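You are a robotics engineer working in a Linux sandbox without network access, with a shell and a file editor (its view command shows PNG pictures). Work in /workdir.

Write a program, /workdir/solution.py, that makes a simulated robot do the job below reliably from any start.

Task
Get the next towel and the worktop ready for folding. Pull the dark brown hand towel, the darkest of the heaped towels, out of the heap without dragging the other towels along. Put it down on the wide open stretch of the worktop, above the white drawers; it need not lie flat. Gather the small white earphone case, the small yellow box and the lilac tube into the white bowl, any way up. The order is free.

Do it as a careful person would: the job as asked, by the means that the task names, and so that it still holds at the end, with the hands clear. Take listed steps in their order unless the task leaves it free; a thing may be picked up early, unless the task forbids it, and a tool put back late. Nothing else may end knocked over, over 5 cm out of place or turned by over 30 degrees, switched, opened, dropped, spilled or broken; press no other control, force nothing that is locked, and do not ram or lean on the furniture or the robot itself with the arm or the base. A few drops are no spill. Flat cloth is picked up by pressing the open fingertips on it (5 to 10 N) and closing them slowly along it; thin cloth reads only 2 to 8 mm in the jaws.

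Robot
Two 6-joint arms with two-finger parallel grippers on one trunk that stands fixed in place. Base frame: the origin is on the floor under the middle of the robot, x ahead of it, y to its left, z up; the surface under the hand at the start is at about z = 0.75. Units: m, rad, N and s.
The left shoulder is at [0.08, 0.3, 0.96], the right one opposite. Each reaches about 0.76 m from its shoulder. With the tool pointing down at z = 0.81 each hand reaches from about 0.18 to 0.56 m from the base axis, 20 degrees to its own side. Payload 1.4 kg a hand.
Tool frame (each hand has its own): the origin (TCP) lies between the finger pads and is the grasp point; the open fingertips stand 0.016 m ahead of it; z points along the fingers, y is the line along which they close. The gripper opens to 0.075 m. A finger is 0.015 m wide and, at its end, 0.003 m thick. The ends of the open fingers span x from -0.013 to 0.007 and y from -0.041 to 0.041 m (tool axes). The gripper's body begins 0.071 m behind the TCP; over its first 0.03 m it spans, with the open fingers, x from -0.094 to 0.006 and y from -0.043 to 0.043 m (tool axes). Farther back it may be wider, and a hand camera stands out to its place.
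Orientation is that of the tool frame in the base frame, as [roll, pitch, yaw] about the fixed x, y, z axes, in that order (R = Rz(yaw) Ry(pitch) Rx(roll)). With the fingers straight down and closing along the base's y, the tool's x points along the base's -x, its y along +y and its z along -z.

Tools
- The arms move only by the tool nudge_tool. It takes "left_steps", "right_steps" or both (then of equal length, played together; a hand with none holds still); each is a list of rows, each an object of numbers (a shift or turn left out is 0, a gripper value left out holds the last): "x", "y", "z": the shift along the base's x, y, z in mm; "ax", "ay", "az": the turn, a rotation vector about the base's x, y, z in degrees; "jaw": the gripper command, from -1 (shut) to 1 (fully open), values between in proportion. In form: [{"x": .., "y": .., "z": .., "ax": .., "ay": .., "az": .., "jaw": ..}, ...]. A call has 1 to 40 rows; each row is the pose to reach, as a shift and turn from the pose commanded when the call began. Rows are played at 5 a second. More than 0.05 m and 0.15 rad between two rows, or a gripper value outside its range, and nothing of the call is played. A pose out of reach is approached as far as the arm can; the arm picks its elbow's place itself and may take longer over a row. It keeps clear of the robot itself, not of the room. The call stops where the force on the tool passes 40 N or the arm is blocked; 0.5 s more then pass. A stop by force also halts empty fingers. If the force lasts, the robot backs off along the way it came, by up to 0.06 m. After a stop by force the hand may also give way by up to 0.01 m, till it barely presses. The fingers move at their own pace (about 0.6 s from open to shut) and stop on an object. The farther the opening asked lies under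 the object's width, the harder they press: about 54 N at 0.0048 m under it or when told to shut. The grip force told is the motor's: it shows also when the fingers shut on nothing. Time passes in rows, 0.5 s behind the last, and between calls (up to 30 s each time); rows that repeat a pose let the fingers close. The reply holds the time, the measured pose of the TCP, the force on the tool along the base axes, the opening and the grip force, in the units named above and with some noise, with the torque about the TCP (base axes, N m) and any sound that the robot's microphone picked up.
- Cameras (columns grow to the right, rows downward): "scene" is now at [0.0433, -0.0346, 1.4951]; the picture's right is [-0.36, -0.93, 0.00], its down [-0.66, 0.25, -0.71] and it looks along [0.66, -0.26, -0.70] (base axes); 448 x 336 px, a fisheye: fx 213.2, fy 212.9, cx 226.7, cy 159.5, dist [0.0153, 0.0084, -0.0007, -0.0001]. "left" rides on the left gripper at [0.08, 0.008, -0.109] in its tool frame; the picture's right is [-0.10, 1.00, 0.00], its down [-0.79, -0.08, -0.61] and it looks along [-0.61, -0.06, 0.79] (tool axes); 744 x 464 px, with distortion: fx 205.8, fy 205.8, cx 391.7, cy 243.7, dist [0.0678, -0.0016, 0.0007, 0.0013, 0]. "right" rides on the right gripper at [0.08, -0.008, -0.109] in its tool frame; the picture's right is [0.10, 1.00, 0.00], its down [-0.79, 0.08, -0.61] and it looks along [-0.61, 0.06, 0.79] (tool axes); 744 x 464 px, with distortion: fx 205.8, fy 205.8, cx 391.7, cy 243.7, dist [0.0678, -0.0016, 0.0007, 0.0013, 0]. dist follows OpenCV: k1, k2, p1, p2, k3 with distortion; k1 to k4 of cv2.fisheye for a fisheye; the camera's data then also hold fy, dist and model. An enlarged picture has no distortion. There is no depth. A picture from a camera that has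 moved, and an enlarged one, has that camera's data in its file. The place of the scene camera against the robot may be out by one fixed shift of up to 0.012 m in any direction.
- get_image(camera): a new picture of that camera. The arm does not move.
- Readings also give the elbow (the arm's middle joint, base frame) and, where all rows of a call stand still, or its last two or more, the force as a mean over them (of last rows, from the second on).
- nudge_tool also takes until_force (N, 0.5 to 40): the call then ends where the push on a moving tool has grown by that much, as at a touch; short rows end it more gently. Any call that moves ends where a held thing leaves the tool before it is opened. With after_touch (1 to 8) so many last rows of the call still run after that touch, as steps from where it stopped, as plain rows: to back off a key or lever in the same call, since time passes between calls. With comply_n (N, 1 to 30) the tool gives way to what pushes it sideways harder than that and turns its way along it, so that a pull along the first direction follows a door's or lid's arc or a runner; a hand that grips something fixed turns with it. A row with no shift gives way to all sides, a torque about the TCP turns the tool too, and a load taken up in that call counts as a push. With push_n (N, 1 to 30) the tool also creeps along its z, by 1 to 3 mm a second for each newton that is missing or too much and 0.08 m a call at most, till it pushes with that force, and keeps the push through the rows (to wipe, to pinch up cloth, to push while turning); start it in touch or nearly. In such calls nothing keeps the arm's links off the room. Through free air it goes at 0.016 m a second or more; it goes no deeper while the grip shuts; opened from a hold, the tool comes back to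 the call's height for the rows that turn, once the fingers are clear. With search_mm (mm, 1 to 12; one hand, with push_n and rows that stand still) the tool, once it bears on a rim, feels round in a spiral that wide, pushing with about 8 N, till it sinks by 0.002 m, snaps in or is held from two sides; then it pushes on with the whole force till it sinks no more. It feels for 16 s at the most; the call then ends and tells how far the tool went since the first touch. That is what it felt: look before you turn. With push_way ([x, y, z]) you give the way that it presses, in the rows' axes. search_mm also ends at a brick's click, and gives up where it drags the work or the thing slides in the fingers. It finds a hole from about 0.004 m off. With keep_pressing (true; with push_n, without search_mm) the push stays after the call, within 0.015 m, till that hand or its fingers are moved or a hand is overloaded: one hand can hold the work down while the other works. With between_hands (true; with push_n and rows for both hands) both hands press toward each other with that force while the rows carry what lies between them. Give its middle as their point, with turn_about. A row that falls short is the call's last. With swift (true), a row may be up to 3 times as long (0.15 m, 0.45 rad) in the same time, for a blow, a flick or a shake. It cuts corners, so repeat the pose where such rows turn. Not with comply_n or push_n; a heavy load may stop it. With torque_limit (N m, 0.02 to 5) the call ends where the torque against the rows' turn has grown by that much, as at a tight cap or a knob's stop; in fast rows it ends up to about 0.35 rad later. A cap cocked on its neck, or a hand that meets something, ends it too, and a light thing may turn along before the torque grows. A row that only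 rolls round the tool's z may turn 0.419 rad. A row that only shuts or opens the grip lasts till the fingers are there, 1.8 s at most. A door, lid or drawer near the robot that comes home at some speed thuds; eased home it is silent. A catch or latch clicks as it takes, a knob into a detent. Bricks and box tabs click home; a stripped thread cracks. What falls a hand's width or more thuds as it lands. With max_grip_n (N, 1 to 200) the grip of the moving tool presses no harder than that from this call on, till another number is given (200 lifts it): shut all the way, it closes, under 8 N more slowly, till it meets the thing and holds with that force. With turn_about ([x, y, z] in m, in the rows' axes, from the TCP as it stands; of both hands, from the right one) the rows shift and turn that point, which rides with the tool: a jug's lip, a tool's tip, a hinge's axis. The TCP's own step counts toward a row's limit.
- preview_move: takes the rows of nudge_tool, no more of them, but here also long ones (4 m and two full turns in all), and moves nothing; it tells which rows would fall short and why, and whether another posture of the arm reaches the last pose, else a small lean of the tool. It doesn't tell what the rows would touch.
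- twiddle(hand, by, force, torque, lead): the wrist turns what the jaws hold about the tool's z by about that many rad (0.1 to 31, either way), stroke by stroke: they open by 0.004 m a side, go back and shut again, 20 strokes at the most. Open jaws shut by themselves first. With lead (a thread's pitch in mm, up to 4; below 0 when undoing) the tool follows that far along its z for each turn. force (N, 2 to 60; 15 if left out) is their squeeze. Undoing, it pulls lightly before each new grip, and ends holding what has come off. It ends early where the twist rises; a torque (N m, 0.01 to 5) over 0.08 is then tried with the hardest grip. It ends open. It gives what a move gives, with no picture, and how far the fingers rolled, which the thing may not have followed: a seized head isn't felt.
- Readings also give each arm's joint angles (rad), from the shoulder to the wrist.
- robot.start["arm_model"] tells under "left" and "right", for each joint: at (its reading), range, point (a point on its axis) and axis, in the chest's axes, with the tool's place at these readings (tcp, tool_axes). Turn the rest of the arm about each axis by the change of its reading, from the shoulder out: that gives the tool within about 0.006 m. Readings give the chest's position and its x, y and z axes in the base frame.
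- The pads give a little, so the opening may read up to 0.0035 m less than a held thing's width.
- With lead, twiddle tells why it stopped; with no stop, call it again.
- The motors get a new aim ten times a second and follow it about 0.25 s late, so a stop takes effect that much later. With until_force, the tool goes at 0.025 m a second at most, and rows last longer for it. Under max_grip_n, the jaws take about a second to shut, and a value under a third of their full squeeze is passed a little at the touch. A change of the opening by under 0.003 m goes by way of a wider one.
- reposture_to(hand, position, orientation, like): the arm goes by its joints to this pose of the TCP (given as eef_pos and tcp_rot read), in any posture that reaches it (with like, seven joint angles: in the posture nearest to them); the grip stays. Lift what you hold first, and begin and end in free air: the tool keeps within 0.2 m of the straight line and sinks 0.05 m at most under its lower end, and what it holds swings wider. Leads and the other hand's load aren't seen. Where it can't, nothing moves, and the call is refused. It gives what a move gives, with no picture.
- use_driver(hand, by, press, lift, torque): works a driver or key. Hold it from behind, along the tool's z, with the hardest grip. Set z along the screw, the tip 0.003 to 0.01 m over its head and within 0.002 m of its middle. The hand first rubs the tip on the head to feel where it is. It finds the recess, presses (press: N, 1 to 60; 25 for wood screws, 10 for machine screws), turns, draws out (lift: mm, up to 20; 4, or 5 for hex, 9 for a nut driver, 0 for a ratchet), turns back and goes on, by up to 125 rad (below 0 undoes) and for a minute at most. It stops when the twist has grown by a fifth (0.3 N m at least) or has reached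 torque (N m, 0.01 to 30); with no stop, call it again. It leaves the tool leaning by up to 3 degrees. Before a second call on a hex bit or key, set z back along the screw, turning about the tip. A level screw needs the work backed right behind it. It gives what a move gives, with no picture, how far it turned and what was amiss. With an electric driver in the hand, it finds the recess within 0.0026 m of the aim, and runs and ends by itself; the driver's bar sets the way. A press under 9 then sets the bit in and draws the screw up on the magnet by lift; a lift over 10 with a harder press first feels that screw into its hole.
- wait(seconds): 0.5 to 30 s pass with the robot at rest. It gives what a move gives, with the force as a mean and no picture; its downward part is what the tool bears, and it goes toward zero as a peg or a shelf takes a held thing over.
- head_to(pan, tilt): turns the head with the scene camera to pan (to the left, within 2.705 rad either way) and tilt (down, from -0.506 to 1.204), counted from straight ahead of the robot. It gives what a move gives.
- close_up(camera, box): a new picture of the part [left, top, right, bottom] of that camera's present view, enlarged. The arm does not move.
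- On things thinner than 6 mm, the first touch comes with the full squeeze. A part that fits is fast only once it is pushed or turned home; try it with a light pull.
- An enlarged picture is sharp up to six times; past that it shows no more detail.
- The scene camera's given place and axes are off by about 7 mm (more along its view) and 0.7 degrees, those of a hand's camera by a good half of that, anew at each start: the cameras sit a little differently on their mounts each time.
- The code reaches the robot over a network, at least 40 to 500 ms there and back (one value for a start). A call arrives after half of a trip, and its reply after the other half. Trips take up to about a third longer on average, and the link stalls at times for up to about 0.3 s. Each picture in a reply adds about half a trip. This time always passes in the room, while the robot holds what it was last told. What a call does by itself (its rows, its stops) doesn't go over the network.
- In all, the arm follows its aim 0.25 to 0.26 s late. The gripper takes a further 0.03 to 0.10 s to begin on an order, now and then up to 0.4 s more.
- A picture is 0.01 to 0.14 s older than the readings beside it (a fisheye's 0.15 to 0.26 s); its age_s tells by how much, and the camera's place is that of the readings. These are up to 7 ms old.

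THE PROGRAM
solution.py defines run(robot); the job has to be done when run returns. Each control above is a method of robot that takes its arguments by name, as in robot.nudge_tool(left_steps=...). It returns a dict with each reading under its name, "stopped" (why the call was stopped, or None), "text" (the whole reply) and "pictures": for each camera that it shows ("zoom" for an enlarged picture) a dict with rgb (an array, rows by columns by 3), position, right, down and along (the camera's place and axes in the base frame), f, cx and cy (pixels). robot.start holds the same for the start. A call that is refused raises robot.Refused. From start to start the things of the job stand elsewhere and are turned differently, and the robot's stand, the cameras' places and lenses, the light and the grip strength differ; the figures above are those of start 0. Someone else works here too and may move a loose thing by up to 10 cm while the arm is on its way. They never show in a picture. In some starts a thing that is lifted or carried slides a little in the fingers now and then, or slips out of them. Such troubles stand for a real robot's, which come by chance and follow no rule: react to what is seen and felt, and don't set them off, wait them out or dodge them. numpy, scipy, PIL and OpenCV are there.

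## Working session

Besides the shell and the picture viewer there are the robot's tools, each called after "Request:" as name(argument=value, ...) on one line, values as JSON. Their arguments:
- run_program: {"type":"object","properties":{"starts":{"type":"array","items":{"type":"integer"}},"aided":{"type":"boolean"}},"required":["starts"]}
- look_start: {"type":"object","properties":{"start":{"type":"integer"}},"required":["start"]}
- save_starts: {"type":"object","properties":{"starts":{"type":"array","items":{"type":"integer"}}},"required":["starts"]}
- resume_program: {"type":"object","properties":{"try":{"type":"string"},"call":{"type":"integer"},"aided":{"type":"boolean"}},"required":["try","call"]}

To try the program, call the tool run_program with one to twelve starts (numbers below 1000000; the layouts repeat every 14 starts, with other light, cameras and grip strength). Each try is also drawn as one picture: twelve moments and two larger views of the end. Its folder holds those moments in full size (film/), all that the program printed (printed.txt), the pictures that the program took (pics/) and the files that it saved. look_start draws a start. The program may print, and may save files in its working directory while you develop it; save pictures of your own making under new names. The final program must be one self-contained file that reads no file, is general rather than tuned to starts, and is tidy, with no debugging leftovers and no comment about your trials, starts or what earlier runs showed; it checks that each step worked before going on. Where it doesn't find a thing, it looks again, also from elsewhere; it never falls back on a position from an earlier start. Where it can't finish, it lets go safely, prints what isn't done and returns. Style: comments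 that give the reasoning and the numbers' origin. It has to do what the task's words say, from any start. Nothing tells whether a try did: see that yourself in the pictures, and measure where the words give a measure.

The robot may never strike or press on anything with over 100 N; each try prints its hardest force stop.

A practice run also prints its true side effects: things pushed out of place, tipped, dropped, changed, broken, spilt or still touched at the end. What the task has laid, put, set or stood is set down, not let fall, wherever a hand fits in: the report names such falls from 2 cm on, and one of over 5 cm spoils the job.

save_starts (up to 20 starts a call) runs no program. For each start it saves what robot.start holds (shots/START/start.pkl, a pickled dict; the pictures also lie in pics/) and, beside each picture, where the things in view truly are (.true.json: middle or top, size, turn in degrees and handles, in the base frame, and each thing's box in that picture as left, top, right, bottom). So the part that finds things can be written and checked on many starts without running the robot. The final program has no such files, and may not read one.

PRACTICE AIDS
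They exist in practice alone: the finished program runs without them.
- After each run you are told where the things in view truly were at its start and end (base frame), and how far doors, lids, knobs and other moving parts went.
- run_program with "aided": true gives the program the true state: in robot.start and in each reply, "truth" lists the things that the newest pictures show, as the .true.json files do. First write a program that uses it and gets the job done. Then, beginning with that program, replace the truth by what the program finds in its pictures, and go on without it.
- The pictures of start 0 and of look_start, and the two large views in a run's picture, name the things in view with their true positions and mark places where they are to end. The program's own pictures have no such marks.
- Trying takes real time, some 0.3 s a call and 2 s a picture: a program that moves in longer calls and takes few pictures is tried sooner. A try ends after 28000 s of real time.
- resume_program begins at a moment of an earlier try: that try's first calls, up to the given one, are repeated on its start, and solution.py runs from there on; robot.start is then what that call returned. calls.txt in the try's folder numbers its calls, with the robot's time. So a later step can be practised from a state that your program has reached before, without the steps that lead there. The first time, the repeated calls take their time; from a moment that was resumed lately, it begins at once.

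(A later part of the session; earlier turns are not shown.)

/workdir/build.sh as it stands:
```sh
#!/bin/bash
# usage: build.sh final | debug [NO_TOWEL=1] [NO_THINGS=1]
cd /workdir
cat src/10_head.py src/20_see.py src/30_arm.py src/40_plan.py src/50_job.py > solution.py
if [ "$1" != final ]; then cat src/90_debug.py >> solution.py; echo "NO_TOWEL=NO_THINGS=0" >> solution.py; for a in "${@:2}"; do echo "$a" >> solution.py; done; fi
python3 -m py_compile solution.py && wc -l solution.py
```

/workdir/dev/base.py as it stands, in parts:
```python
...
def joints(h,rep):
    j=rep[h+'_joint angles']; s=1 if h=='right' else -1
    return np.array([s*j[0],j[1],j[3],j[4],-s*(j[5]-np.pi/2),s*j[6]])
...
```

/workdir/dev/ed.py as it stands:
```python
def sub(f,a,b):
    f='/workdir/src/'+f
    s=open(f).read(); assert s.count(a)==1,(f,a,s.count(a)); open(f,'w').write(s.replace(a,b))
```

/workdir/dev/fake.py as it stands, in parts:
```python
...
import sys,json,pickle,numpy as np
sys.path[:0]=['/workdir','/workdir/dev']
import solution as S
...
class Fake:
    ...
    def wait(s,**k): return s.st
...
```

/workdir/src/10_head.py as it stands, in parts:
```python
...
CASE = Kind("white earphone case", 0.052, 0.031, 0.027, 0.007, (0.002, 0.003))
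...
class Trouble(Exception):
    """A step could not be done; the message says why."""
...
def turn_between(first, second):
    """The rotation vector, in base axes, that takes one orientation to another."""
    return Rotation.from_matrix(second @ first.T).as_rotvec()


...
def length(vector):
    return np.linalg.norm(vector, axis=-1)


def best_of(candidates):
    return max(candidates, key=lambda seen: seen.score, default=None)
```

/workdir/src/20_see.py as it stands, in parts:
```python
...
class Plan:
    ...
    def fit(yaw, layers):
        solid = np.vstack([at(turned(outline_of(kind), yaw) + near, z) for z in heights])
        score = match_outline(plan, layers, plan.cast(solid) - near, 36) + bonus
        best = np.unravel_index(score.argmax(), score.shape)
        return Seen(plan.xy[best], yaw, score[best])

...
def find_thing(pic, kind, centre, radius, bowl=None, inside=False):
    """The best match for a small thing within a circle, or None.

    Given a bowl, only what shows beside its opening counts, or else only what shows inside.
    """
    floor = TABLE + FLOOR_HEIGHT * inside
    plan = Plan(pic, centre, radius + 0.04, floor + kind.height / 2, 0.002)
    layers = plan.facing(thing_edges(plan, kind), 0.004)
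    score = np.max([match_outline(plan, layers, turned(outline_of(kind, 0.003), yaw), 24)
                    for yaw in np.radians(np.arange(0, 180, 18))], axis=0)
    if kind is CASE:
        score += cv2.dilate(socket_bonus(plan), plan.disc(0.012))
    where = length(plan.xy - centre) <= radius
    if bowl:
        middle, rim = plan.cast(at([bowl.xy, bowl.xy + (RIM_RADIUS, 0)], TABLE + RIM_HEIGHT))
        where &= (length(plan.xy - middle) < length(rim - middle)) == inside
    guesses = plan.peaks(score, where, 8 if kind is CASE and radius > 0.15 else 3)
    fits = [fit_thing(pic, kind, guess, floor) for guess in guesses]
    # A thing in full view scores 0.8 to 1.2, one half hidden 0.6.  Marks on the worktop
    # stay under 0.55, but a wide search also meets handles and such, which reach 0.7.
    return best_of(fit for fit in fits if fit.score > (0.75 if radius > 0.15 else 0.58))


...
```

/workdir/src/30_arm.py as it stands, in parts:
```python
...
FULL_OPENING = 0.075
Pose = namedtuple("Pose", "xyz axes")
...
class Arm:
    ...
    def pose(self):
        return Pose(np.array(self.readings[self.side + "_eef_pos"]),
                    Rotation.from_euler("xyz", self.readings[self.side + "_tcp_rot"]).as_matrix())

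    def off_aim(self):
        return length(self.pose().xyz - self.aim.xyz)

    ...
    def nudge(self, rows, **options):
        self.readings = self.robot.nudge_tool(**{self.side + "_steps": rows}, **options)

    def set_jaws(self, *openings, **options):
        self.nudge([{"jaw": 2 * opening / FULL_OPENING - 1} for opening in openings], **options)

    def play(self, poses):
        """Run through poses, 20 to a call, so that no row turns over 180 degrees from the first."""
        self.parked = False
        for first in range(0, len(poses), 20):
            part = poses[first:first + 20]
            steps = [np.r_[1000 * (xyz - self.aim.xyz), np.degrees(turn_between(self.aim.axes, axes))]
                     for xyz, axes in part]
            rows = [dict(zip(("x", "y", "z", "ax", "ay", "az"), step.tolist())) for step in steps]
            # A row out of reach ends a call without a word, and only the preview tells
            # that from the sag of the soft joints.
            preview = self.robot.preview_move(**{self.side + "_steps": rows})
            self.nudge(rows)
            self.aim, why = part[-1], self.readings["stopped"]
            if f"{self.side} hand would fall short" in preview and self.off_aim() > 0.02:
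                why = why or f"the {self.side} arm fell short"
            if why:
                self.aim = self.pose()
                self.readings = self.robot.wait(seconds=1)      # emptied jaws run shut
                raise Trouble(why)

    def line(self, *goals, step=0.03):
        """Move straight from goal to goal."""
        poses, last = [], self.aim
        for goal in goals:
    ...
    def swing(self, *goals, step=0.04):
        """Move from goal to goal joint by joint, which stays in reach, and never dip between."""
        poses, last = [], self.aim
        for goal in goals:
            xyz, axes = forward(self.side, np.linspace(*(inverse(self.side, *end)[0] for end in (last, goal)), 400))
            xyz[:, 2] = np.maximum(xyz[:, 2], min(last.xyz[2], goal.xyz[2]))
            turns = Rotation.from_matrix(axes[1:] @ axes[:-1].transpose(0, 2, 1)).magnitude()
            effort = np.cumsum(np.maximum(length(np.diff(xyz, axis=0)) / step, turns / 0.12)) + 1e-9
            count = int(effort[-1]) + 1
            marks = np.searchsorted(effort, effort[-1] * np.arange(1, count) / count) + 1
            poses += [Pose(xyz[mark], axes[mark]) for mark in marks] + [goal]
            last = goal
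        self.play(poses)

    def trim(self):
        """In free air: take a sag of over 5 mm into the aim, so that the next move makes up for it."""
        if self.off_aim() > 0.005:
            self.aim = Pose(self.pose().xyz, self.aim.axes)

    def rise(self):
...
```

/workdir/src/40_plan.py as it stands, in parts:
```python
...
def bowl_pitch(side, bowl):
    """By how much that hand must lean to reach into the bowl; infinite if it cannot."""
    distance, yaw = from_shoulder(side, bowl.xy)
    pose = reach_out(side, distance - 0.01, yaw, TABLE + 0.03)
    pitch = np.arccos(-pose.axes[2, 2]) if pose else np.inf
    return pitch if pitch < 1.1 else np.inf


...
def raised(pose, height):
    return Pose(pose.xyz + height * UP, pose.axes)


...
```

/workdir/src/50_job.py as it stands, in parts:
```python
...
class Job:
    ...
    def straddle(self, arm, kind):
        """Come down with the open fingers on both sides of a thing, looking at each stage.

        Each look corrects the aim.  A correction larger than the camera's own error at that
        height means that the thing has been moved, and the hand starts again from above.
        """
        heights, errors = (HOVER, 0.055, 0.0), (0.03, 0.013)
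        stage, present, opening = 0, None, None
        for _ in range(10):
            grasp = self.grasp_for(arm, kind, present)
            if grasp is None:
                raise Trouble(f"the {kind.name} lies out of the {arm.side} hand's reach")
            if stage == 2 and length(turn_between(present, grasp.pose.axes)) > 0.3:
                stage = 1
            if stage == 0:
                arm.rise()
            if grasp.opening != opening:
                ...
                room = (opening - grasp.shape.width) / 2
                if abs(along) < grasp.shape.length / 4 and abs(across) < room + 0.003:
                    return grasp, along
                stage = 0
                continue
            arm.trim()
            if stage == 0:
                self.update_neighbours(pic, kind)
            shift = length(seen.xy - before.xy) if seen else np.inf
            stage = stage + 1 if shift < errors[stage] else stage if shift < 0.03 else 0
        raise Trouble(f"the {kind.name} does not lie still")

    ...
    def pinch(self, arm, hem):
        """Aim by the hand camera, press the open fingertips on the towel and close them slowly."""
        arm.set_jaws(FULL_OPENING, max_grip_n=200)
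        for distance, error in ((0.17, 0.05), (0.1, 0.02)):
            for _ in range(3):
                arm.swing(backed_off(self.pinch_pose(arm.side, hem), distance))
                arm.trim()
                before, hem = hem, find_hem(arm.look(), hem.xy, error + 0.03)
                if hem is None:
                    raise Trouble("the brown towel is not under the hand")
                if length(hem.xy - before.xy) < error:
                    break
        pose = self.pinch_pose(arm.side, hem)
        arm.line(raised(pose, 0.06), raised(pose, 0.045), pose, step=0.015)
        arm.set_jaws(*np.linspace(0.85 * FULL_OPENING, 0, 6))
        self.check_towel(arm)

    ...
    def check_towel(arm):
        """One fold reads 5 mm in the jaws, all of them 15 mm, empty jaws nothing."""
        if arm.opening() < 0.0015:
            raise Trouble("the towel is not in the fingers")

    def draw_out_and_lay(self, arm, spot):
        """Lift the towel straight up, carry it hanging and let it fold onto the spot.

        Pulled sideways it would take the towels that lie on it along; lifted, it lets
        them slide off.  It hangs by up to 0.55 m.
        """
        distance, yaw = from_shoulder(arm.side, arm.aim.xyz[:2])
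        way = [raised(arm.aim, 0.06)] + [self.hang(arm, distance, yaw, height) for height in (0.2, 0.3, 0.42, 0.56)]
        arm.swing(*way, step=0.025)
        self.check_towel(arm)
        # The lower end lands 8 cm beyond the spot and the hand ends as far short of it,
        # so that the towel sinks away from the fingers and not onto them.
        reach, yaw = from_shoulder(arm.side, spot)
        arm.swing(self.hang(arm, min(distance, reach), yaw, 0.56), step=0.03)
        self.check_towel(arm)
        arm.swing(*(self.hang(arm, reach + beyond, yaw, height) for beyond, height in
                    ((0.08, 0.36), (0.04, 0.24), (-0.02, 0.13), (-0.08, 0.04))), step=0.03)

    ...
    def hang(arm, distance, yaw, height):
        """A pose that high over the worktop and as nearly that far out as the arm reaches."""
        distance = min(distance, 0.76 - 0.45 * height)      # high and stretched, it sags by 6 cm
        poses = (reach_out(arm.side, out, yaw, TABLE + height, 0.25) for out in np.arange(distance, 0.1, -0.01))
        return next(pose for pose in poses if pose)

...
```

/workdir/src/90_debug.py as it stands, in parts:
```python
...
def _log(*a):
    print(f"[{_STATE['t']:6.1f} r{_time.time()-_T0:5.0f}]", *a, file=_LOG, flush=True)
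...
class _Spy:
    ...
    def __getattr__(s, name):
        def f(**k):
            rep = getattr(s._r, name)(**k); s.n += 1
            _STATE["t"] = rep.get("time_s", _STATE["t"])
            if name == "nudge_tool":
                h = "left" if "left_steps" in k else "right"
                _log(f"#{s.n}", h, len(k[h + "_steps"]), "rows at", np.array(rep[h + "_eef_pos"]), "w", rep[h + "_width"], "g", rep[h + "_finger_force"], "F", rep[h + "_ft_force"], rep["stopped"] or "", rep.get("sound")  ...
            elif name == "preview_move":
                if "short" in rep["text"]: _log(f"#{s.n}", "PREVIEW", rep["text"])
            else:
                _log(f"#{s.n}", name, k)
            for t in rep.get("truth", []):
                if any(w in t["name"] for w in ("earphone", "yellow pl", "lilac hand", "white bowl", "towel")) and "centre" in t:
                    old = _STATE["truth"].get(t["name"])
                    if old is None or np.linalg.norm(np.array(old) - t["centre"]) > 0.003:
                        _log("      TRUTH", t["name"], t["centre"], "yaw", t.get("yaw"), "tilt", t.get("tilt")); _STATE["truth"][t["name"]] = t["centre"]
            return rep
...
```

```bash
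cd /workdir && python3 - <<'E'
import sys; sys.path.insert(0,'/workdir/dev')
from ed import sub
sub('30_arm.py','''            # A row out of reach ends a call without a word, and only the preview tells
            # that from the sag of the soft joints.
            preview = self.robot.preview_move(**{self.side + "_steps": rows})
            self.nudge(rows)
            self.aim, why = part[-1], self.readings["stopped"]
            if f"{self.side} hand would fall short" in preview and self.off_aim() > 0.02:
                why = why or f"the {self.side} arm fell short"
            if why:
                self.aim = self.pose()
                self.readings = self.robot.wait(seconds=1)      # emptied jaws run shut
                raise Trouble(why)
''','''            try:
                # A row out of reach ends a call without a word, and only the preview
                # tells that from the sag of the soft joints.
                preview = self.robot.preview_move(**{self.side + "_steps": rows})
                self.nudge(rows)
                self.aim = part[-1]
                if self.readings["stopped"]:
                    raise Trouble(self.readings["stopped"])
                if f"{self.side} hand would fall short" in preview and self.off_aim() > 0.02:
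                    raise Trouble(f"the {self.side} arm fell short")
            except (Trouble, self.robot.Refused) as trouble:
                self.readings = self.robot.wait(seconds=1)      # emptied jaws run shut
                self.aim = self.pose()
                raise Trouble(trouble)
''')
sub('30_arm.py','''        """In free air: take a sag of over 5 mm into the aim, so that the next move makes up for it."""
        if self.off_aim() > 0.005:
            self.aim = Pose(self.pose().xyz, self.aim.axes)
''','''        """In free air: take what the hand is off into the aim, so that the next move makes up for it.

        Up to 5 mm and 0.04 rad are the joints' friction, which changes with each move.
        """
        xyz, axes = self.pose()
        self.aim = Pose(xyz if self.off_aim() > 0.005 else self.aim.xyz,
                        axes if length(turn_between(axes, self.aim.axes)) > 0.04 else self.aim.axes)
''')
sub('40_plan.py','''np.arccos(-pose.axes[2, 2]) if pose''','''np.arccos(min(1, -pose.axes[2, 2])) if pose''')
sub('20_see.py','''    # A thing in full view scores 0.8 to 1.2, one half hidden 0.6.  Marks on the worktop
    # stay under 0.55, but a wide search also meets handles and such, which reach 0.7.
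    return best_of(fit for fit in fits if fit.score > (0.75 if radius > 0.15 else 0.58))
''','''    # A thing in full view scores 0.8 to 1.2, one half hidden 0.6, and the case in the shadow
    # right under the hand 0.5.  Marks on the worktop stay under 0.55, but a wide search
    # also meets handles and such, which reach 0.7.
    least = 0.75 if radius > 0.15 else 0.46 if radius < 0.05 and kind is CASE else 0.58
    return best_of(fit for fit in fits if fit.score > least)
''')
sub('50_job.py','''        stage, present, opening = 0, None, None
''','''        stage, present, opening, misses = 0, None, None, 0
''')
sub('50_job.py','''            shift = length(seen.xy - before.xy) if seen else np.inf
''','''            # If it shows from above but twice not from lower down, it is hidden, not gone.
            misses += not seen
            shift = length(seen.xy - before.xy) if seen else np.inf if misses < 2 else 0
''')
sub('50_job.py','''        arm.set_jaws(*np.linspace(0.85 * FULL_OPENING, 0, 6))
''','''        for openings in np.linspace(0.85 * FULL_OPENING, 0, 6).reshape(2, 3):
            arm.set_jaws(*openings)
''')
sub('50_job.py','''        way = [raised(arm.aim, 0.06)] + [self.hang(arm, distance, yaw, height) for height in (0.2, 0.3, 0.42, 0.56)]
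        arm.swing(*way, step=0.025)
        self.check_towel(arm)
''','''        arm.line(raised(arm.aim, 0.06), step=0.025)
        for height in (0.15, 0.24, 0.33, 0.44, 0.56):
            arm.swing(self.hang(arm, distance, yaw, height), step=0.025)
            self.check_towel(arm)
''')
sub('90_debug.py','''            rep = getattr(s._r, name)(**k); s.n += 1
''','''            try: rep = getattr(s._r, name)(**k); s.n += 1
            except BaseException as e:
                _log("EXCEPTION", name, type(e), isinstance(e, s.Refused), e); raise
''')
E
./build.sh final && python3 dev/fake.py 0 4 5 12 && ./build.sh debug
```

```text
1145 solution.py
Done.
0 103 56 case r z0.767 l20 r0 o17 > l44 [ 10. -20.] t0 z0.779 |  box r z0.767 l20 r0 o17 > l44 [10. 25.] t0 z0.782 | tube r z0.767 l20 r0 o17 > l36 [-20. -15.] t0 z0.798
Done.
4 100 55 case l z0.766 l0 r0 o17 > l0 [ -0. -15.] t0 z0.771 |  box l z0.766 l0 r0 o17 > l0 [ 0. 25.] t0 z0.777 | tube l z0.767 l10 r0 o17 > l8 [10. 25.] t0 z0.801
Done.
5 107 57 case l z0.767 l30 r0 o17 > l20 [-10. -20.] t0 z0.775 |  box l z0.767 l10 r0 o17 > l8 [-0. 25.] t0 z0.777 | tube r z0.767 l10 r-0 o17 > l20 [-20.  10.] t0 z0.803
Done.
12 113 57 case l z0.770 l6 r-6 o17 > l4 [-0. 20.] t0 z0.777 |  box l z0.766 l0 r0 o17 > l4 [ -0. -25.] t0 z0.777 | tube r z0.767 l20 r-0 o17 > l44 [-10.  15.] t-30 z0.799
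1205 solution.py
```

```bash
cd /workdir && python3 - <<'E'
import sys; sys.path.insert(0,'/workdir/dev')
from ed import sub
sub('30_arm.py','''            xyz[:, 2] = np.maximum(xyz[:, 2], min(last.xyz[2], goal.xyz[2]))
''','''            xyz[0], axes[0] = last
            xyz[:, 2] = np.maximum(xyz[:, 2], min(last.xyz[2], goal.xyz[2]))
''')
E
./build.sh final && python3 dev/fake.py 0 4 >/dev/null && ./build.sh debug
```

```text
1146 solution.py
1206 solution.py
```

Request:
run_program(starts=[33,42,43,44,45,48,49,50,51,52,53,54], aided=true)

```text
start 33: the program ran to its end; ended at 163 s after 145 calls; force stops 0; side effects: none; picture: runs/012_start33/film.png
truly, at the start (base frame, m): dark brown hand towel middle [0.274, -0.77, 0.763], its own corners [[0.238, -0.922, 0.753], [0.108, -0.651, 0.754], [0.108, -0.721, 0.754], [0.205, -0.925, 0.759]], 27% lying open; folding top top [0.537, -0.311, 0.75], turned -135.0 degrees; white earphone case middle [0.248, -0.134, 0.763], turned 66.0 degrees; white bowl middle [0.494, 0.084, 0.781], turned -142.0 degrees; yellow plaster box middle [0.334, -0.095, 0.763], turned 169.0 degrees; lilac hand cream tube middle [0.408, -0.261, 0.758], turned -147.0 degrees; top white drawer unit drawer middle [0.318, -0.275, 0.639], slid to 0.0 (shut 0.0, open 0.475)
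truly, at the end (base frame, m): dark brown hand towel middle [0.61, -0.371, 0.78], its own corners [[0.673, -0.434, 0.753], [0.551, -0.282, 0.753], [0.569, -0.355, 0.757], [0.703, -0.413, 0.754]], 21% lying open; folding top top [0.537, -0.311, 0.75], turned -135.0 degrees; white earphone case middle [0.518, 0.093, 0.783], turned -2.0 degrees; white bowl middle [0.493, 0.084, 0.781], turned -143.0 degrees; yellow plaster box middle [0.483, 0.115, 0.792], turned -103.0 degrees; lilac hand cream tube middle [0.487, 0.066, 0.791], turned -58.0 degrees; slate grey hand towel middle [0.144, -0.726, 0.804], its own corners [[0.294, -0.784, 0.817], [0.015, -0.576, 0.735], [-0.055, -0.705, 0.819], [0.167, -0.94, 0.753]], 26% lying open; dark mauve bath towel middle [0.117, -0.79, 0.783], its own corners [[0.379, -0.77, 0.754], [-0.107, -0.792, 0.753], [-0.092, -0.699, 0.808], [0.342, -0.715, 0.826]], 12% lying open; black brush case middle [-0.213, -0.649, 0.788], turned -135.0 degrees; mauve grey bath towel middle [0.09, -0.883, 0.815], its own corners [[0.341, -0.828, 0.754], [-0.129, -0.743, 0.811], [-0.146, -0.826, 0.814], [0.343, -0.846, 0.829]], 13% lying open; clear box lid middle [-0.272, -0.701, 0.833], turned to -0.0 degrees (shut 0.0, open 100.0); grey make-up box middle [-0.259, -0.694, 0.786], turned -135.0 degrees; clear storage box middle [-0.271, -0.702, 0.79], turned -135.0 degrees
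truly, parts that move: top white drawer unit drawer slides from 0 (shut) to 475 (open) mm: 0 at the start, 0 to 0 on the way, 0 at the end; clear box lid turns from 0 (shut) to 100 (open) degrees: -0 at the start, -0 to -0 on the way, -0 at the end; second white drawer unit drawer slides from 0 (shut) to 475 (open) mm: -0 at the start, -0 to -0 on the way, -0 at the end; third white drawer unit drawer slides from 0 (shut) to 475 (open) mm: 0 at the start, 0 to 0 on the way, 0 at the end; trolley castor turns from 0 (shut) to 360 (open) degrees: 0 at the start, 0 to 0 on the way, 0 at the end; trolley wheel turns from 0 (shut) to 360 (open) degrees: 0 at the start, 0 to 0 on the way, 0 at the end; right white cupboard door turns from 0 (shut) to 108 (open) degrees: 0 at the start, 0 to 0 on the way, 0 at the end; left arm of the rose gold glasses turns from 0 (shut) to 90 (open) degrees: 0.5 at the start, 0.5 to 0.8 on the way, 0.8 at the end
Done.

start 42: the program ran to its end; ended at 143 s after 123 calls; force stops 0; side effects: none; picture: runs/012_start42/film.png
truly, at the start (base frame, m): dark brown hand towel middle [0.38, -0.735, 0.763], its own corners [[0.344, -0.887, 0.753], [0.214, -0.615, 0.754], [0.214, -0.685, 0.754], [0.312, -0.89, 0.759]], 27% lying open; folding top top [0.644, -0.276, 0.75], turned -135.0 degrees; white earphone case middle [0.285, -0.19, 0.763], turned -94.0 degrees; white bowl middle [0.643, -0.007, 0.781], turned -120.0 degrees; yellow plaster box middle [0.438, -0.081, 0.763], turned 50.0 degrees; lilac hand cream tube middle [0.531, -0.249, 0.758], turned 174.0 degrees; top white drawer unit drawer middle [0.424, -0.24, 0.639], slid to 0.0 (shut 0.0, open 0.475)
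truly, at the end (base frame, m): dark brown hand towel middle [0.583, -0.341, 0.783], its own corners [[0.669, -0.277, 0.754], [0.573, -0.269, 0.754], [0.471, -0.419, 0.755], [0.687, -0.302, 0.753]], 19% lying open; folding top top [0.644, -0.276, 0.75], turned -135.0 degrees; white earphone case middle [0.65, -0.018, 0.77], turned -149.0 degrees; white bowl middle [0.643, -0.007, 0.781], turned -120.0 degrees; yellow plaster box middle [0.64, 0.021, 0.775], turned 116.0 degrees; lilac hand cream tube middle [0.627, -0.023, 0.792], turned 120.0 degrees; black brush case middle [-0.107, -0.614, 0.788], turned -135.0 degrees; clear box lid middle [-0.166, -0.666, 0.833], turned to -0.0 degrees (shut 0.0, open 100.0); grey make-up box middle [-0.153, -0.659, 0.786], turned -135.0 degrees; slate grey hand towel middle [0.249, -0.689, 0.804], its own corners [[0.399, -0.747, 0.817], [0.12, -0.541, 0.734], [0.051, -0.669, 0.819], [0.273, -0.905, 0.753]], 26% lying open; clear storage box middle [-0.165, -0.667, 0.79], turned -135.0 degrees; dark mauve bath towel middle [0.222, -0.753, 0.783], its own corners [[0.483, -0.727, 0.754], [0.0, -0.757, 0.753], [0.014, -0.664, 0.808], [0.446, -0.676, 0.826]], 12% lying open; face towel carton middle [-0.206, -0.716, 0.789], turned -135.0 degrees; mauve grey bath towel middle [0.196, -0.848, 0.815], its own corners [[0.446, -0.79, 0.754], [-0.023, -0.707, 0.811], [-0.04, -0.791, 0.814], [0.449, -0.809, 0.826]], 13% lying open; black hair clip middle [-0.116, -0.873, 0.758], turned -151.0 degrees; pale blue case lid middle [-0.053, -0.956, 0.805], turned to -0.0 degrees (shut 0.0, open 100.0)
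truly, parts that move: top white drawer unit drawer slides from 0 (shut) to 475 (open) mm: 0 at the start, 0 to 0 on the way, 0 at the end; clear box lid turns from 0 (shut) to 100 (open) degrees: -0 at the start, -0 to -0 on the way, -0 at the end; second white drawer unit drawer slides from 0 (shut) to 475 (open) mm: -0 at the start, -0 to -0 on the way, -0 at the end; third white drawer unit drawer slides from 0 (shut) to 475 (open) mm: 0 at the start, 0 to 0 on the way, 0 at the end; trolley castor turns from 0 (shut) to 360 (open) degrees: 0 at the start, 0 to 0 on the way, 0 at the end; trolley wheel turns from 0 (shut) to 360 (open) degrees: 0 at the start, 0 to 0 on the way, 0 at the end; right white cupboard door turns from 0 (shut) to 108 (open) degrees: 0 at the start, 0 to 0 on the way, 0 at the end; pale blue case lid turns from 0 (shut) to 100 (open) degrees: -0 at the start, -0 to -0 on the way, -0 at the end
Done.

start 43: the program ran to its end; ended at 165 s after 121 calls; force stops 0; side effects: none; picture: runs/012_start43/film.png
truly, at the start (base frame, m): dark brown hand towel middle [0.38, -0.735, 0.763], its own corners [[0.344, -0.887, 0.753], [0.214, -0.615, 0.754], [0.214, -0.685, 0.754], [0.312, -0.89, 0.759]], 27% lying open; folding top top [0.644, -0.276, 0.75], turned -135.0 degrees; white earphone case middle [0.38, -0.197, 0.763], turned 174.0 degrees; white bowl middle [0.556, 0.002, 0.781], turned -138.0 degrees; yellow plaster box middle [0.444, -0.16, 0.763], turned 71.0 degrees; lilac hand cream tube middle [0.329, -0.117, 0.758], turned 102.0 degrees; top white drawer unit drawer middle [0.424, -0.24, 0.639], slid to 0.0 (shut 0.0, open 0.475); slate grey hand towel middle [0.242, -0.699, 0.816], its own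 corners [[0.383, -0.777, 0.837], [0.122, -0.541, 0.735], [0.052, -0.669, 0.819], [0.264, -0.922, 0.753]], 26% lying open
truly, at the end (base frame, m): dark brown hand towel middle [0.604, -0.385, 0.784], its own corners [[0.685, -0.459, 0.754], [0.566, -0.293, 0.753], [0.506, -0.406, 0.753], [0.728, -0.453, 0.753]], 20% lying open; folding top top [0.644, -0.276, 0.75], turned -135.0 degrees; white earphone case middle [0.567, -0.011, 0.77], turned -140.0 degrees; white bowl middle [0.556, 0.002, 0.781], turned -138.0 degrees; yellow plaster box middle [0.536, 0.02, 0.774], turned 136.0 degrees; lilac hand cream tube middle [0.548, -0.028, 0.792], turned 125.0 degrees; black brush case middle [-0.107, -0.614, 0.788], turned -135.0 degrees; clear box lid middle [-0.166, -0.666, 0.833], turned to -0.0 degrees (shut 0.0, open 100.0); grey make-up box middle [-0.153, -0.659, 0.786], turned -135.0 degrees; slate grey hand towel middle [0.25, -0.69, 0.804], its own corners [[0.4, -0.749, 0.816], [0.121, -0.541, 0.735], [0.051, -0.669, 0.819], [0.273, -0.904, 0.753]], 26% lying open; clear storage box middle [-0.165, -0.667, 0.79], turned -135.0 degrees; dark mauve bath towel middle [0.224, -0.754, 0.783], its own corners [[0.486, -0.739, 0.754], [0.0, -0.757, 0.753], [0.014, -0.663, 0.808], [0.448, -0.68, 0.827]], 12% lying open; face towel carton middle [-0.206, -0.716, 0.789], turned -135.0 degrees; mauve grey bath towel middle [0.196, -0.848, 0.815], its own corners [[0.448, -0.793, 0.754], [-0.023, -0.707, 0.811], [-0.04, -0.791, 0.814], [0.45, -0.811, 0.831]], 13% lying open; black hair clip middle [-0.116, -0.873, 0.758], turned -151.0 degrees; black lipstick middle [0.099, -0.97, 0.825], turned -35.0 degrees
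truly, parts that move: top white drawer unit drawer slides from 0 (shut) to 475 (open) mm: 0 at the start, 0 to 0 on the way, 0 at the end; clear box lid turns from 0 (shut) to 100 (open) degrees: -0 at the start, -0 to -0 on the way, -0 at the end; second white drawer unit drawer slides from 0 (shut) to 475 (open) mm: -0 at the start, -0 to -0 on the way, -0 at the end; third white drawer unit drawer slides from 0 (shut) to 475 (open) mm: 0 at the start, 0 to 0 on the way, 0 at the end; trolley castor turns from 0 (shut) to 360 (open) degrees: 0 at the start, 0 to 0 on the way, 0 at the end; trolley wheel turns from 0 (shut) to 360 (open) degrees: 0 at the start, 0 to 0 on the way, 0 at the end; right white cupboard door turns from 0 (shut) to 108 (open) degrees: 0 at the start, 0 to 0 on the way, 0 at the end; pale blue case lid turns from 0 (shut) to 100 (open) degrees: -0 at the start, -0 to -0 on the way, -0 at the end
Done.

start 44: the program ran to its end; ended at 188 s after 130 calls; force stops 0; side effects: none; picture: runs/012_start44/film.png
truly, at the start (base frame, m): dark brown hand towel middle [0.274, -0.77, 0.763], its own corners [[0.238, -0.922, 0.753], [0.108, -0.651, 0.754], [0.108, -0.721, 0.754], [0.205, -0.925, 0.759]], 27% lying open; folding top top [0.537, -0.311, 0.75], turned -135.0 degrees; white earphone case middle [0.234, -0.282, 0.763], turned -80.0 degrees; white bowl middle [0.485, 0.067, 0.781], turned 85.0 degrees; yellow plaster box middle [0.353, -0.076, 0.763], turned 140.0 degrees; lilac hand cream tube middle [0.457, -0.178, 0.758], turned 129.0 degrees; top white drawer unit drawer middle [0.318, -0.275, 0.639], slid to 0.0 (shut 0.0, open 0.475)
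truly, at the end (base frame, m): dark brown hand towel middle [0.628, -0.389, 0.782], its own corners [[0.679, -0.465, 0.753], [0.623, -0.309, 0.753], [0.614, -0.376, 0.754], [0.719, -0.453, 0.754]], 19% lying open; folding top top [0.537, -0.311, 0.75], turned -135.0 degrees; white earphone case middle [0.478, 0.087, 0.772], turned -157.0 degrees; white bowl middle [0.485, 0.069, 0.781], turned 86.0 degrees; yellow plaster box middle [0.496, 0.051, 0.774], turned 94.0 degrees; lilac hand cream tube middle [0.453, 0.068, 0.795], turned 132.0 degrees; slate grey hand towel middle [0.143, -0.725, 0.804], its own corners [[0.293, -0.783, 0.817], [0.014, -0.577, 0.734], [-0.055, -0.705, 0.819], [0.167, -0.939, 0.753]], 26% lying open; dark mauve bath towel middle [0.117, -0.789, 0.783], its own corners [[0.378, -0.766, 0.754], [-0.107, -0.793, 0.753], [-0.092, -0.699, 0.808], [0.341, -0.713, 0.827]], 12% lying open; black brush case middle [-0.213, -0.649, 0.788], turned -135.0 degrees; mauve grey bath towel middle [0.09, -0.883, 0.815], its own corners [[0.34, -0.825, 0.754], [-0.13, -0.743, 0.811], [-0.146, -0.826, 0.814], [0.344, -0.845, 0.829]], 13% lying open; clear box lid middle [-0.272, -0.701, 0.833], turned to -0.0 degrees (shut 0.0, open 100.0); grey make-up box middle [-0.259, -0.694, 0.786], turned -135.0 degrees; clear storage box middle [-0.271, -0.702, 0.79], turned -135.0 degrees
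truly, parts that move: top white drawer unit drawer slides from 0 (shut) to 475 (open) mm: 0 at the start, 0 to 0 on the way, 0 at the end; clear box lid turns from 0 (shut) to 100 (open) degrees: -0 at the start, -0 to -0 on the way, -0 at the end; second white drawer unit drawer slides from 0 (shut) to 475 (open) mm: -0 at the start, -0 to -0 on the way, -0 at the end; third white drawer unit drawer slides from 0 (shut) to 475 (open) mm: 0 at the start, 0 to 0 on the way, 0 at the end; trolley castor turns from 0 (shut) to 360 (open) degrees: 0 at the start, 0 to 0 on the way, 0 at the end; trolley wheel turns from 0 (shut) to 360 (open) degrees: 0 at the start, 0 to 0 on the way, 0 at the end; right white cupboard door turns from 0 (shut) to 108 (open) degrees: 0 at the start, 0 to 0 on the way, 0 at the end; left arm of the rose gold glasses turns from 0 (shut) to 90 (open) degrees: 0.5 at the start, 0.5 to 0.8 on the way, 0.8 at the end
Done.

start 45: the program ran to its end; ended at 172 s after 123 calls; force stops 0; side effects: none; picture: runs/012_start45/film.png
truly, at the start (base frame, m): dark brown hand towel middle [0.309, -0.735, 0.763], its own corners [[0.274, -0.887, 0.753], [0.143, -0.615, 0.754], [0.143, -0.685, 0.754], [0.241, -0.89, 0.759]], 27% lying open; folding top top [0.573, -0.276, 0.75], turned -135.0 degrees; white earphone case middle [0.366, -0.054, 0.763], turned 166.0 degrees; white bowl middle [0.508, 0.107, 0.781], turned 44.0 degrees; yellow plaster box middle [0.327, -0.172, 0.763], turned 78.0 degrees; lilac hand cream tube middle [0.487, -0.203, 0.758], turned 178.0 degrees; top white drawer unit drawer middle [0.353, -0.24, 0.639], slid to 0.0 (shut 0.0, open 0.475); slate grey hand towel middle [0.172, -0.699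, 0.816], its own corners [[0.312, -0.777, 0.837], [0.051, -0.541, 0.735], [-0.019, -0.669, 0.819], [0.194, -0.922, 0.753]], 26% lying open
truly, at the end (base frame, m): dark brown hand towel middle [0.675, -0.314, 0.782], its own corners [[0.725, -0.232, 0.754], [0.647, -0.323, 0.753], [0.693, -0.443, 0.755], [0.718, -0.316, 0.753]], 19% lying open; folding top top [0.573, -0.276, 0.75], turned -135.0 degrees; white earphone case middle [0.528, 0.134, 0.775], turned 148.0 degrees; white bowl middle [0.508, 0.107, 0.781], turned 43.0 degrees; yellow plaster box middle [0.513, 0.102, 0.787], turned 151.0 degrees; lilac hand cream tube middle [0.509, 0.107, 0.825], turned 146.0 degrees; slate grey hand towel middle [0.179, -0.689, 0.804], its own corners [[0.33, -0.746, 0.816], [0.05, -0.541, 0.734], [-0.02, -0.67, 0.819], [0.204, -0.901, 0.753]], 26% lying open; dark mauve bath towel middle [0.153, -0.753, 0.783], its own corners [[0.415, -0.733, 0.754], [-0.071, -0.757, 0.753], [-0.057, -0.664, 0.808], [0.38, -0.675, 0.823]], 12% lying open; black brush case middle [-0.178, -0.614, 0.788], turned -135.0 degrees; clear box lid middle [-0.237, -0.666, 0.833], turned to -0.0 degrees (shut 0.0, open 100.0); mauve grey bath towel middle [0.125, -0.847, 0.815], its own corners [[0.376, -0.785, 0.756], [-0.094, -0.708, 0.811], [-0.11, -0.791, 0.813], [0.379, -0.808, 0.831]], 14% lying open; grey make-up box middle [-0.223, -0.659, 0.786], turned -135.0 degrees; clear storage box middle [-0.235, -0.667, 0.79], turned -135.0 degrees; face towel carton middle [-0.276, -0.716, 0.789], turned -135.0 degrees; black lipstick middle [0.028, -0.97, 0.825], turned -35.0 degrees; black hair clip middle [-0.187, -0.873, 0.758], turned -151.0 degrees
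truly, parts that move: top white drawer unit drawer slides from 0 (shut) to 475 (open) mm: 0 at the start, 0 to 0 on the way, 0 at the end; clear box lid turns from 0 (shut) to 100 (open) degrees: -0 at the start, -0 to -0 on the way, -0 at the end; second white drawer unit drawer slides from 0 (shut) to 475 (open) mm: -0 at the start, -0 to -0 on the way, -0 at the end; trolley castor turns from 0 (shut) to 360 (open) degrees: 0 at the start, 0 to 0 on the way, 0 at the end; trolley wheel turns from 0 (shut) to 360 (open) degrees: 0 at the start, 0 to 0 on the way, 0 at the end; right white cupboard door turns from 0 (shut) to 108 (open) degrees: 0 at the start, 0 to 0 on the way, 0 at the end; third white drawer unit drawer slides from 0 (shut) to 475 (open) mm: 0 at the start, 0 to 0 on the way, 0 at the end; left arm of the rose gold glasses turns from 0 (shut) to 90 (open) degrees: 0.5 at the start, 0.5 to 0.8 on the way, 0.8 at the end
Done.

start 48: the program ran to its end; ended at 153 s after 121 calls; force stops 0; side effects: none; picture: runs/012_start48/film.png
truly, at the start (base frame, m): dark brown hand towel middle [0.274, -0.77, 0.763], its own corners [[0.238, -0.922, 0.753], [0.108, -0.651, 0.754], [0.108, -0.721, 0.754], [0.205, -0.925, 0.759]], 27% lying open; folding top top [0.537, -0.311, 0.75], turned -135.0 degrees; white earphone case middle [0.268, -0.255, 0.763], turned 116.0 degrees; white bowl middle [0.473, 0.094, 0.781], turned 142.0 degrees; yellow plaster box middle [0.351, -0.108, 0.763], turned 174.0 degrees; lilac hand cream tube middle [0.373, -0.229, 0.758], turned 76.0 degrees; top white drawer unit drawer middle [0.318, -0.275, 0.639], slid to 0.0 (shut 0.0, open 0.475)
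truly, at the end (base frame, m): dark brown hand towel middle [0.613, -0.353, 0.784], its own corners [[0.638, -0.335, 0.753], [0.569, -0.311, 0.753], [0.563, -0.355, 0.753], [0.704, -0.38, 0.754]], 18% lying open; folding top top [0.537, -0.311, 0.75], turned -135.0 degrees; white earphone case middle [0.499, 0.091, 0.776], turned -133.0 degrees; white bowl middle [0.473, 0.094, 0.781], turned 142.0 degrees; yellow plaster box middle [0.457, 0.106, 0.773], turned 140.0 degrees; lilac hand cream tube middle [0.449, 0.102, 0.795], turned 143.0 degrees; slate grey hand towel middle [0.142, -0.724, 0.804], its own corners [[0.29, -0.781, 0.817], [0.013, -0.577, 0.733], [-0.055, -0.705, 0.819], [0.166, -0.94, 0.753]], 26% lying open; dark mauve bath towel middle [0.115, -0.789, 0.783], its own corners [[0.374, -0.761, 0.754], [-0.107, -0.792, 0.753], [-0.092, -0.699, 0.808], [0.337, -0.711, 0.826]], 12% lying open; black brush case middle [-0.213, -0.649, 0.788], turned -135.0 degrees; mauve grey bath towel middle [0.089, -0.883, 0.814], its own corners [[0.338, -0.824, 0.754], [-0.129, -0.743, 0.811], [-0.147, -0.826, 0.813], [0.342, -0.842, 0.827]], 13% lying open; clear box lid middle [-0.272, -0.701, 0.833], turned to -0.0 degrees (shut 0.0, open 100.0); grey make-up box middle [-0.259, -0.694, 0.786], turned -135.0 degrees; clear storage box middle [-0.271, -0.702, 0.79], turned -135.0 degrees; face towel carton middle [-0.312, -0.752, 0.789], turned -135.0 degrees; black lipstick middle [-0.007, -1.006, 0.825], turned -35.0 degrees
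truly, parts that move: top white drawer unit drawer slides from 0 (shut) to 475 (open) mm: 0 at the start, 0 to 0 on the way, 0 at the end; clear box lid turns from 0 (shut) to 100 (open) degrees: -0 at the start, -0 to -0 on the way, -0 at the end; second white drawer unit drawer slides from 0 (shut) to 475 (open) mm: -0 at the start, -0 to -0 on the way, -0 at the end; third white drawer unit drawer slides from 0 (shut) to 475 (open) mm: 0 at the start, 0 to 0 on the way, 0 at the end; trolley castor turns from 0 (shut) to 360 (open) degrees: 0 at the start, 0 to 0 on the way, 0 at the end; trolley wheel turns from 0 (shut) to 360 (open) degrees: 0 at the start, 0 to 0 on the way, 0 at the end; right white cupboard door turns from 0 (shut) to 108 (open) degrees: 0 at the start, 0 to 0 on the way, 0 at the end; left arm of the rose gold glasses turns from 0 (shut) to 90 (open) degrees: 0.5 at the start, 0.5 to 0.8 on the way, 0.8 at the end
Done.

start 49: the program ran to its end; ended at 162 s after 129 calls; force stops 0; side effects: none; picture: runs/012_start49/film.png
truly, at the start (base frame, m): dark brown hand towel middle [0.345, -0.77, 0.763], its own corners [[0.309, -0.922, 0.753], [0.178, -0.651, 0.754], [0.178, -0.721, 0.754], [0.276, -0.925, 0.759]], 27% lying open; folding top top [0.608, -0.311, 0.75], turned -135.0 degrees; white earphone case middle [0.344, -0.177, 0.763], turned -49.0 degrees; white bowl middle [0.53, 0.065, 0.781], turned -146.0 degrees; yellow plaster box middle [0.388, -0.05, 0.763], turned 98.0 degrees; lilac hand cream tube middle [0.47, -0.182, 0.758], turned -49.0 degrees; top white drawer unit drawer middle [0.388, -0.275, 0.639], slid to 0.0 (shut 0.0, open 0.475)
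truly, at the end (base frame, m): dark brown hand towel middle [0.638, -0.36, 0.783], its own corners [[0.695, -0.338, 0.753], [0.584, -0.286, 0.753], [0.602, -0.361, 0.771], [0.717, -0.4, 0.756]], 20% lying open; folding top top [0.608, -0.311, 0.75], turned -135.0 degrees; white earphone case middle [0.542, 0.047, 0.77], turned 35.0 degrees; white bowl middle [0.531, 0.063, 0.781], turned -147.0 degrees; yellow plaster box middle [0.513, 0.084, 0.776], turned 100.0 degrees; lilac hand cream tube middle [0.521, 0.033, 0.792], turned -49.0 degrees; black brush case middle [-0.143, -0.649, 0.788], turned -135.0 degrees; slate grey hand towel middle [0.214, -0.725, 0.804], its own corners [[0.365, -0.783, 0.816], [0.086, -0.576, 0.734], [0.015, -0.705, 0.819], [0.238, -0.94, 0.753]], 26% lying open; clear box lid middle [-0.201, -0.701, 0.833], turned to -0.0 degrees (shut 0.0, open 100.0); dark mauve bath towel middle [0.187, -0.789, 0.783], its own corners [[0.449, -0.766, 0.754], [-0.036, -0.792, 0.753], [-0.022, -0.699, 0.808], [0.413, -0.713, 0.825]], 12% lying open; grey make-up box middle [-0.188, -0.694, 0.786], turned -135.0 degrees; clear storage box middle [-0.2, -0.702, 0.79], turned -135.0 degrees; mauve grey bath towel middle [0.16, -0.883, 0.815], its own corners [[0.411, -0.826, 0.754], [-0.059, -0.743, 0.811], [-0.076, -0.826, 0.814], [0.414, -0.845, 0.83]], 13% lying open; face towel carton middle [-0.241, -0.752, 0.789], turned -135.0 degrees
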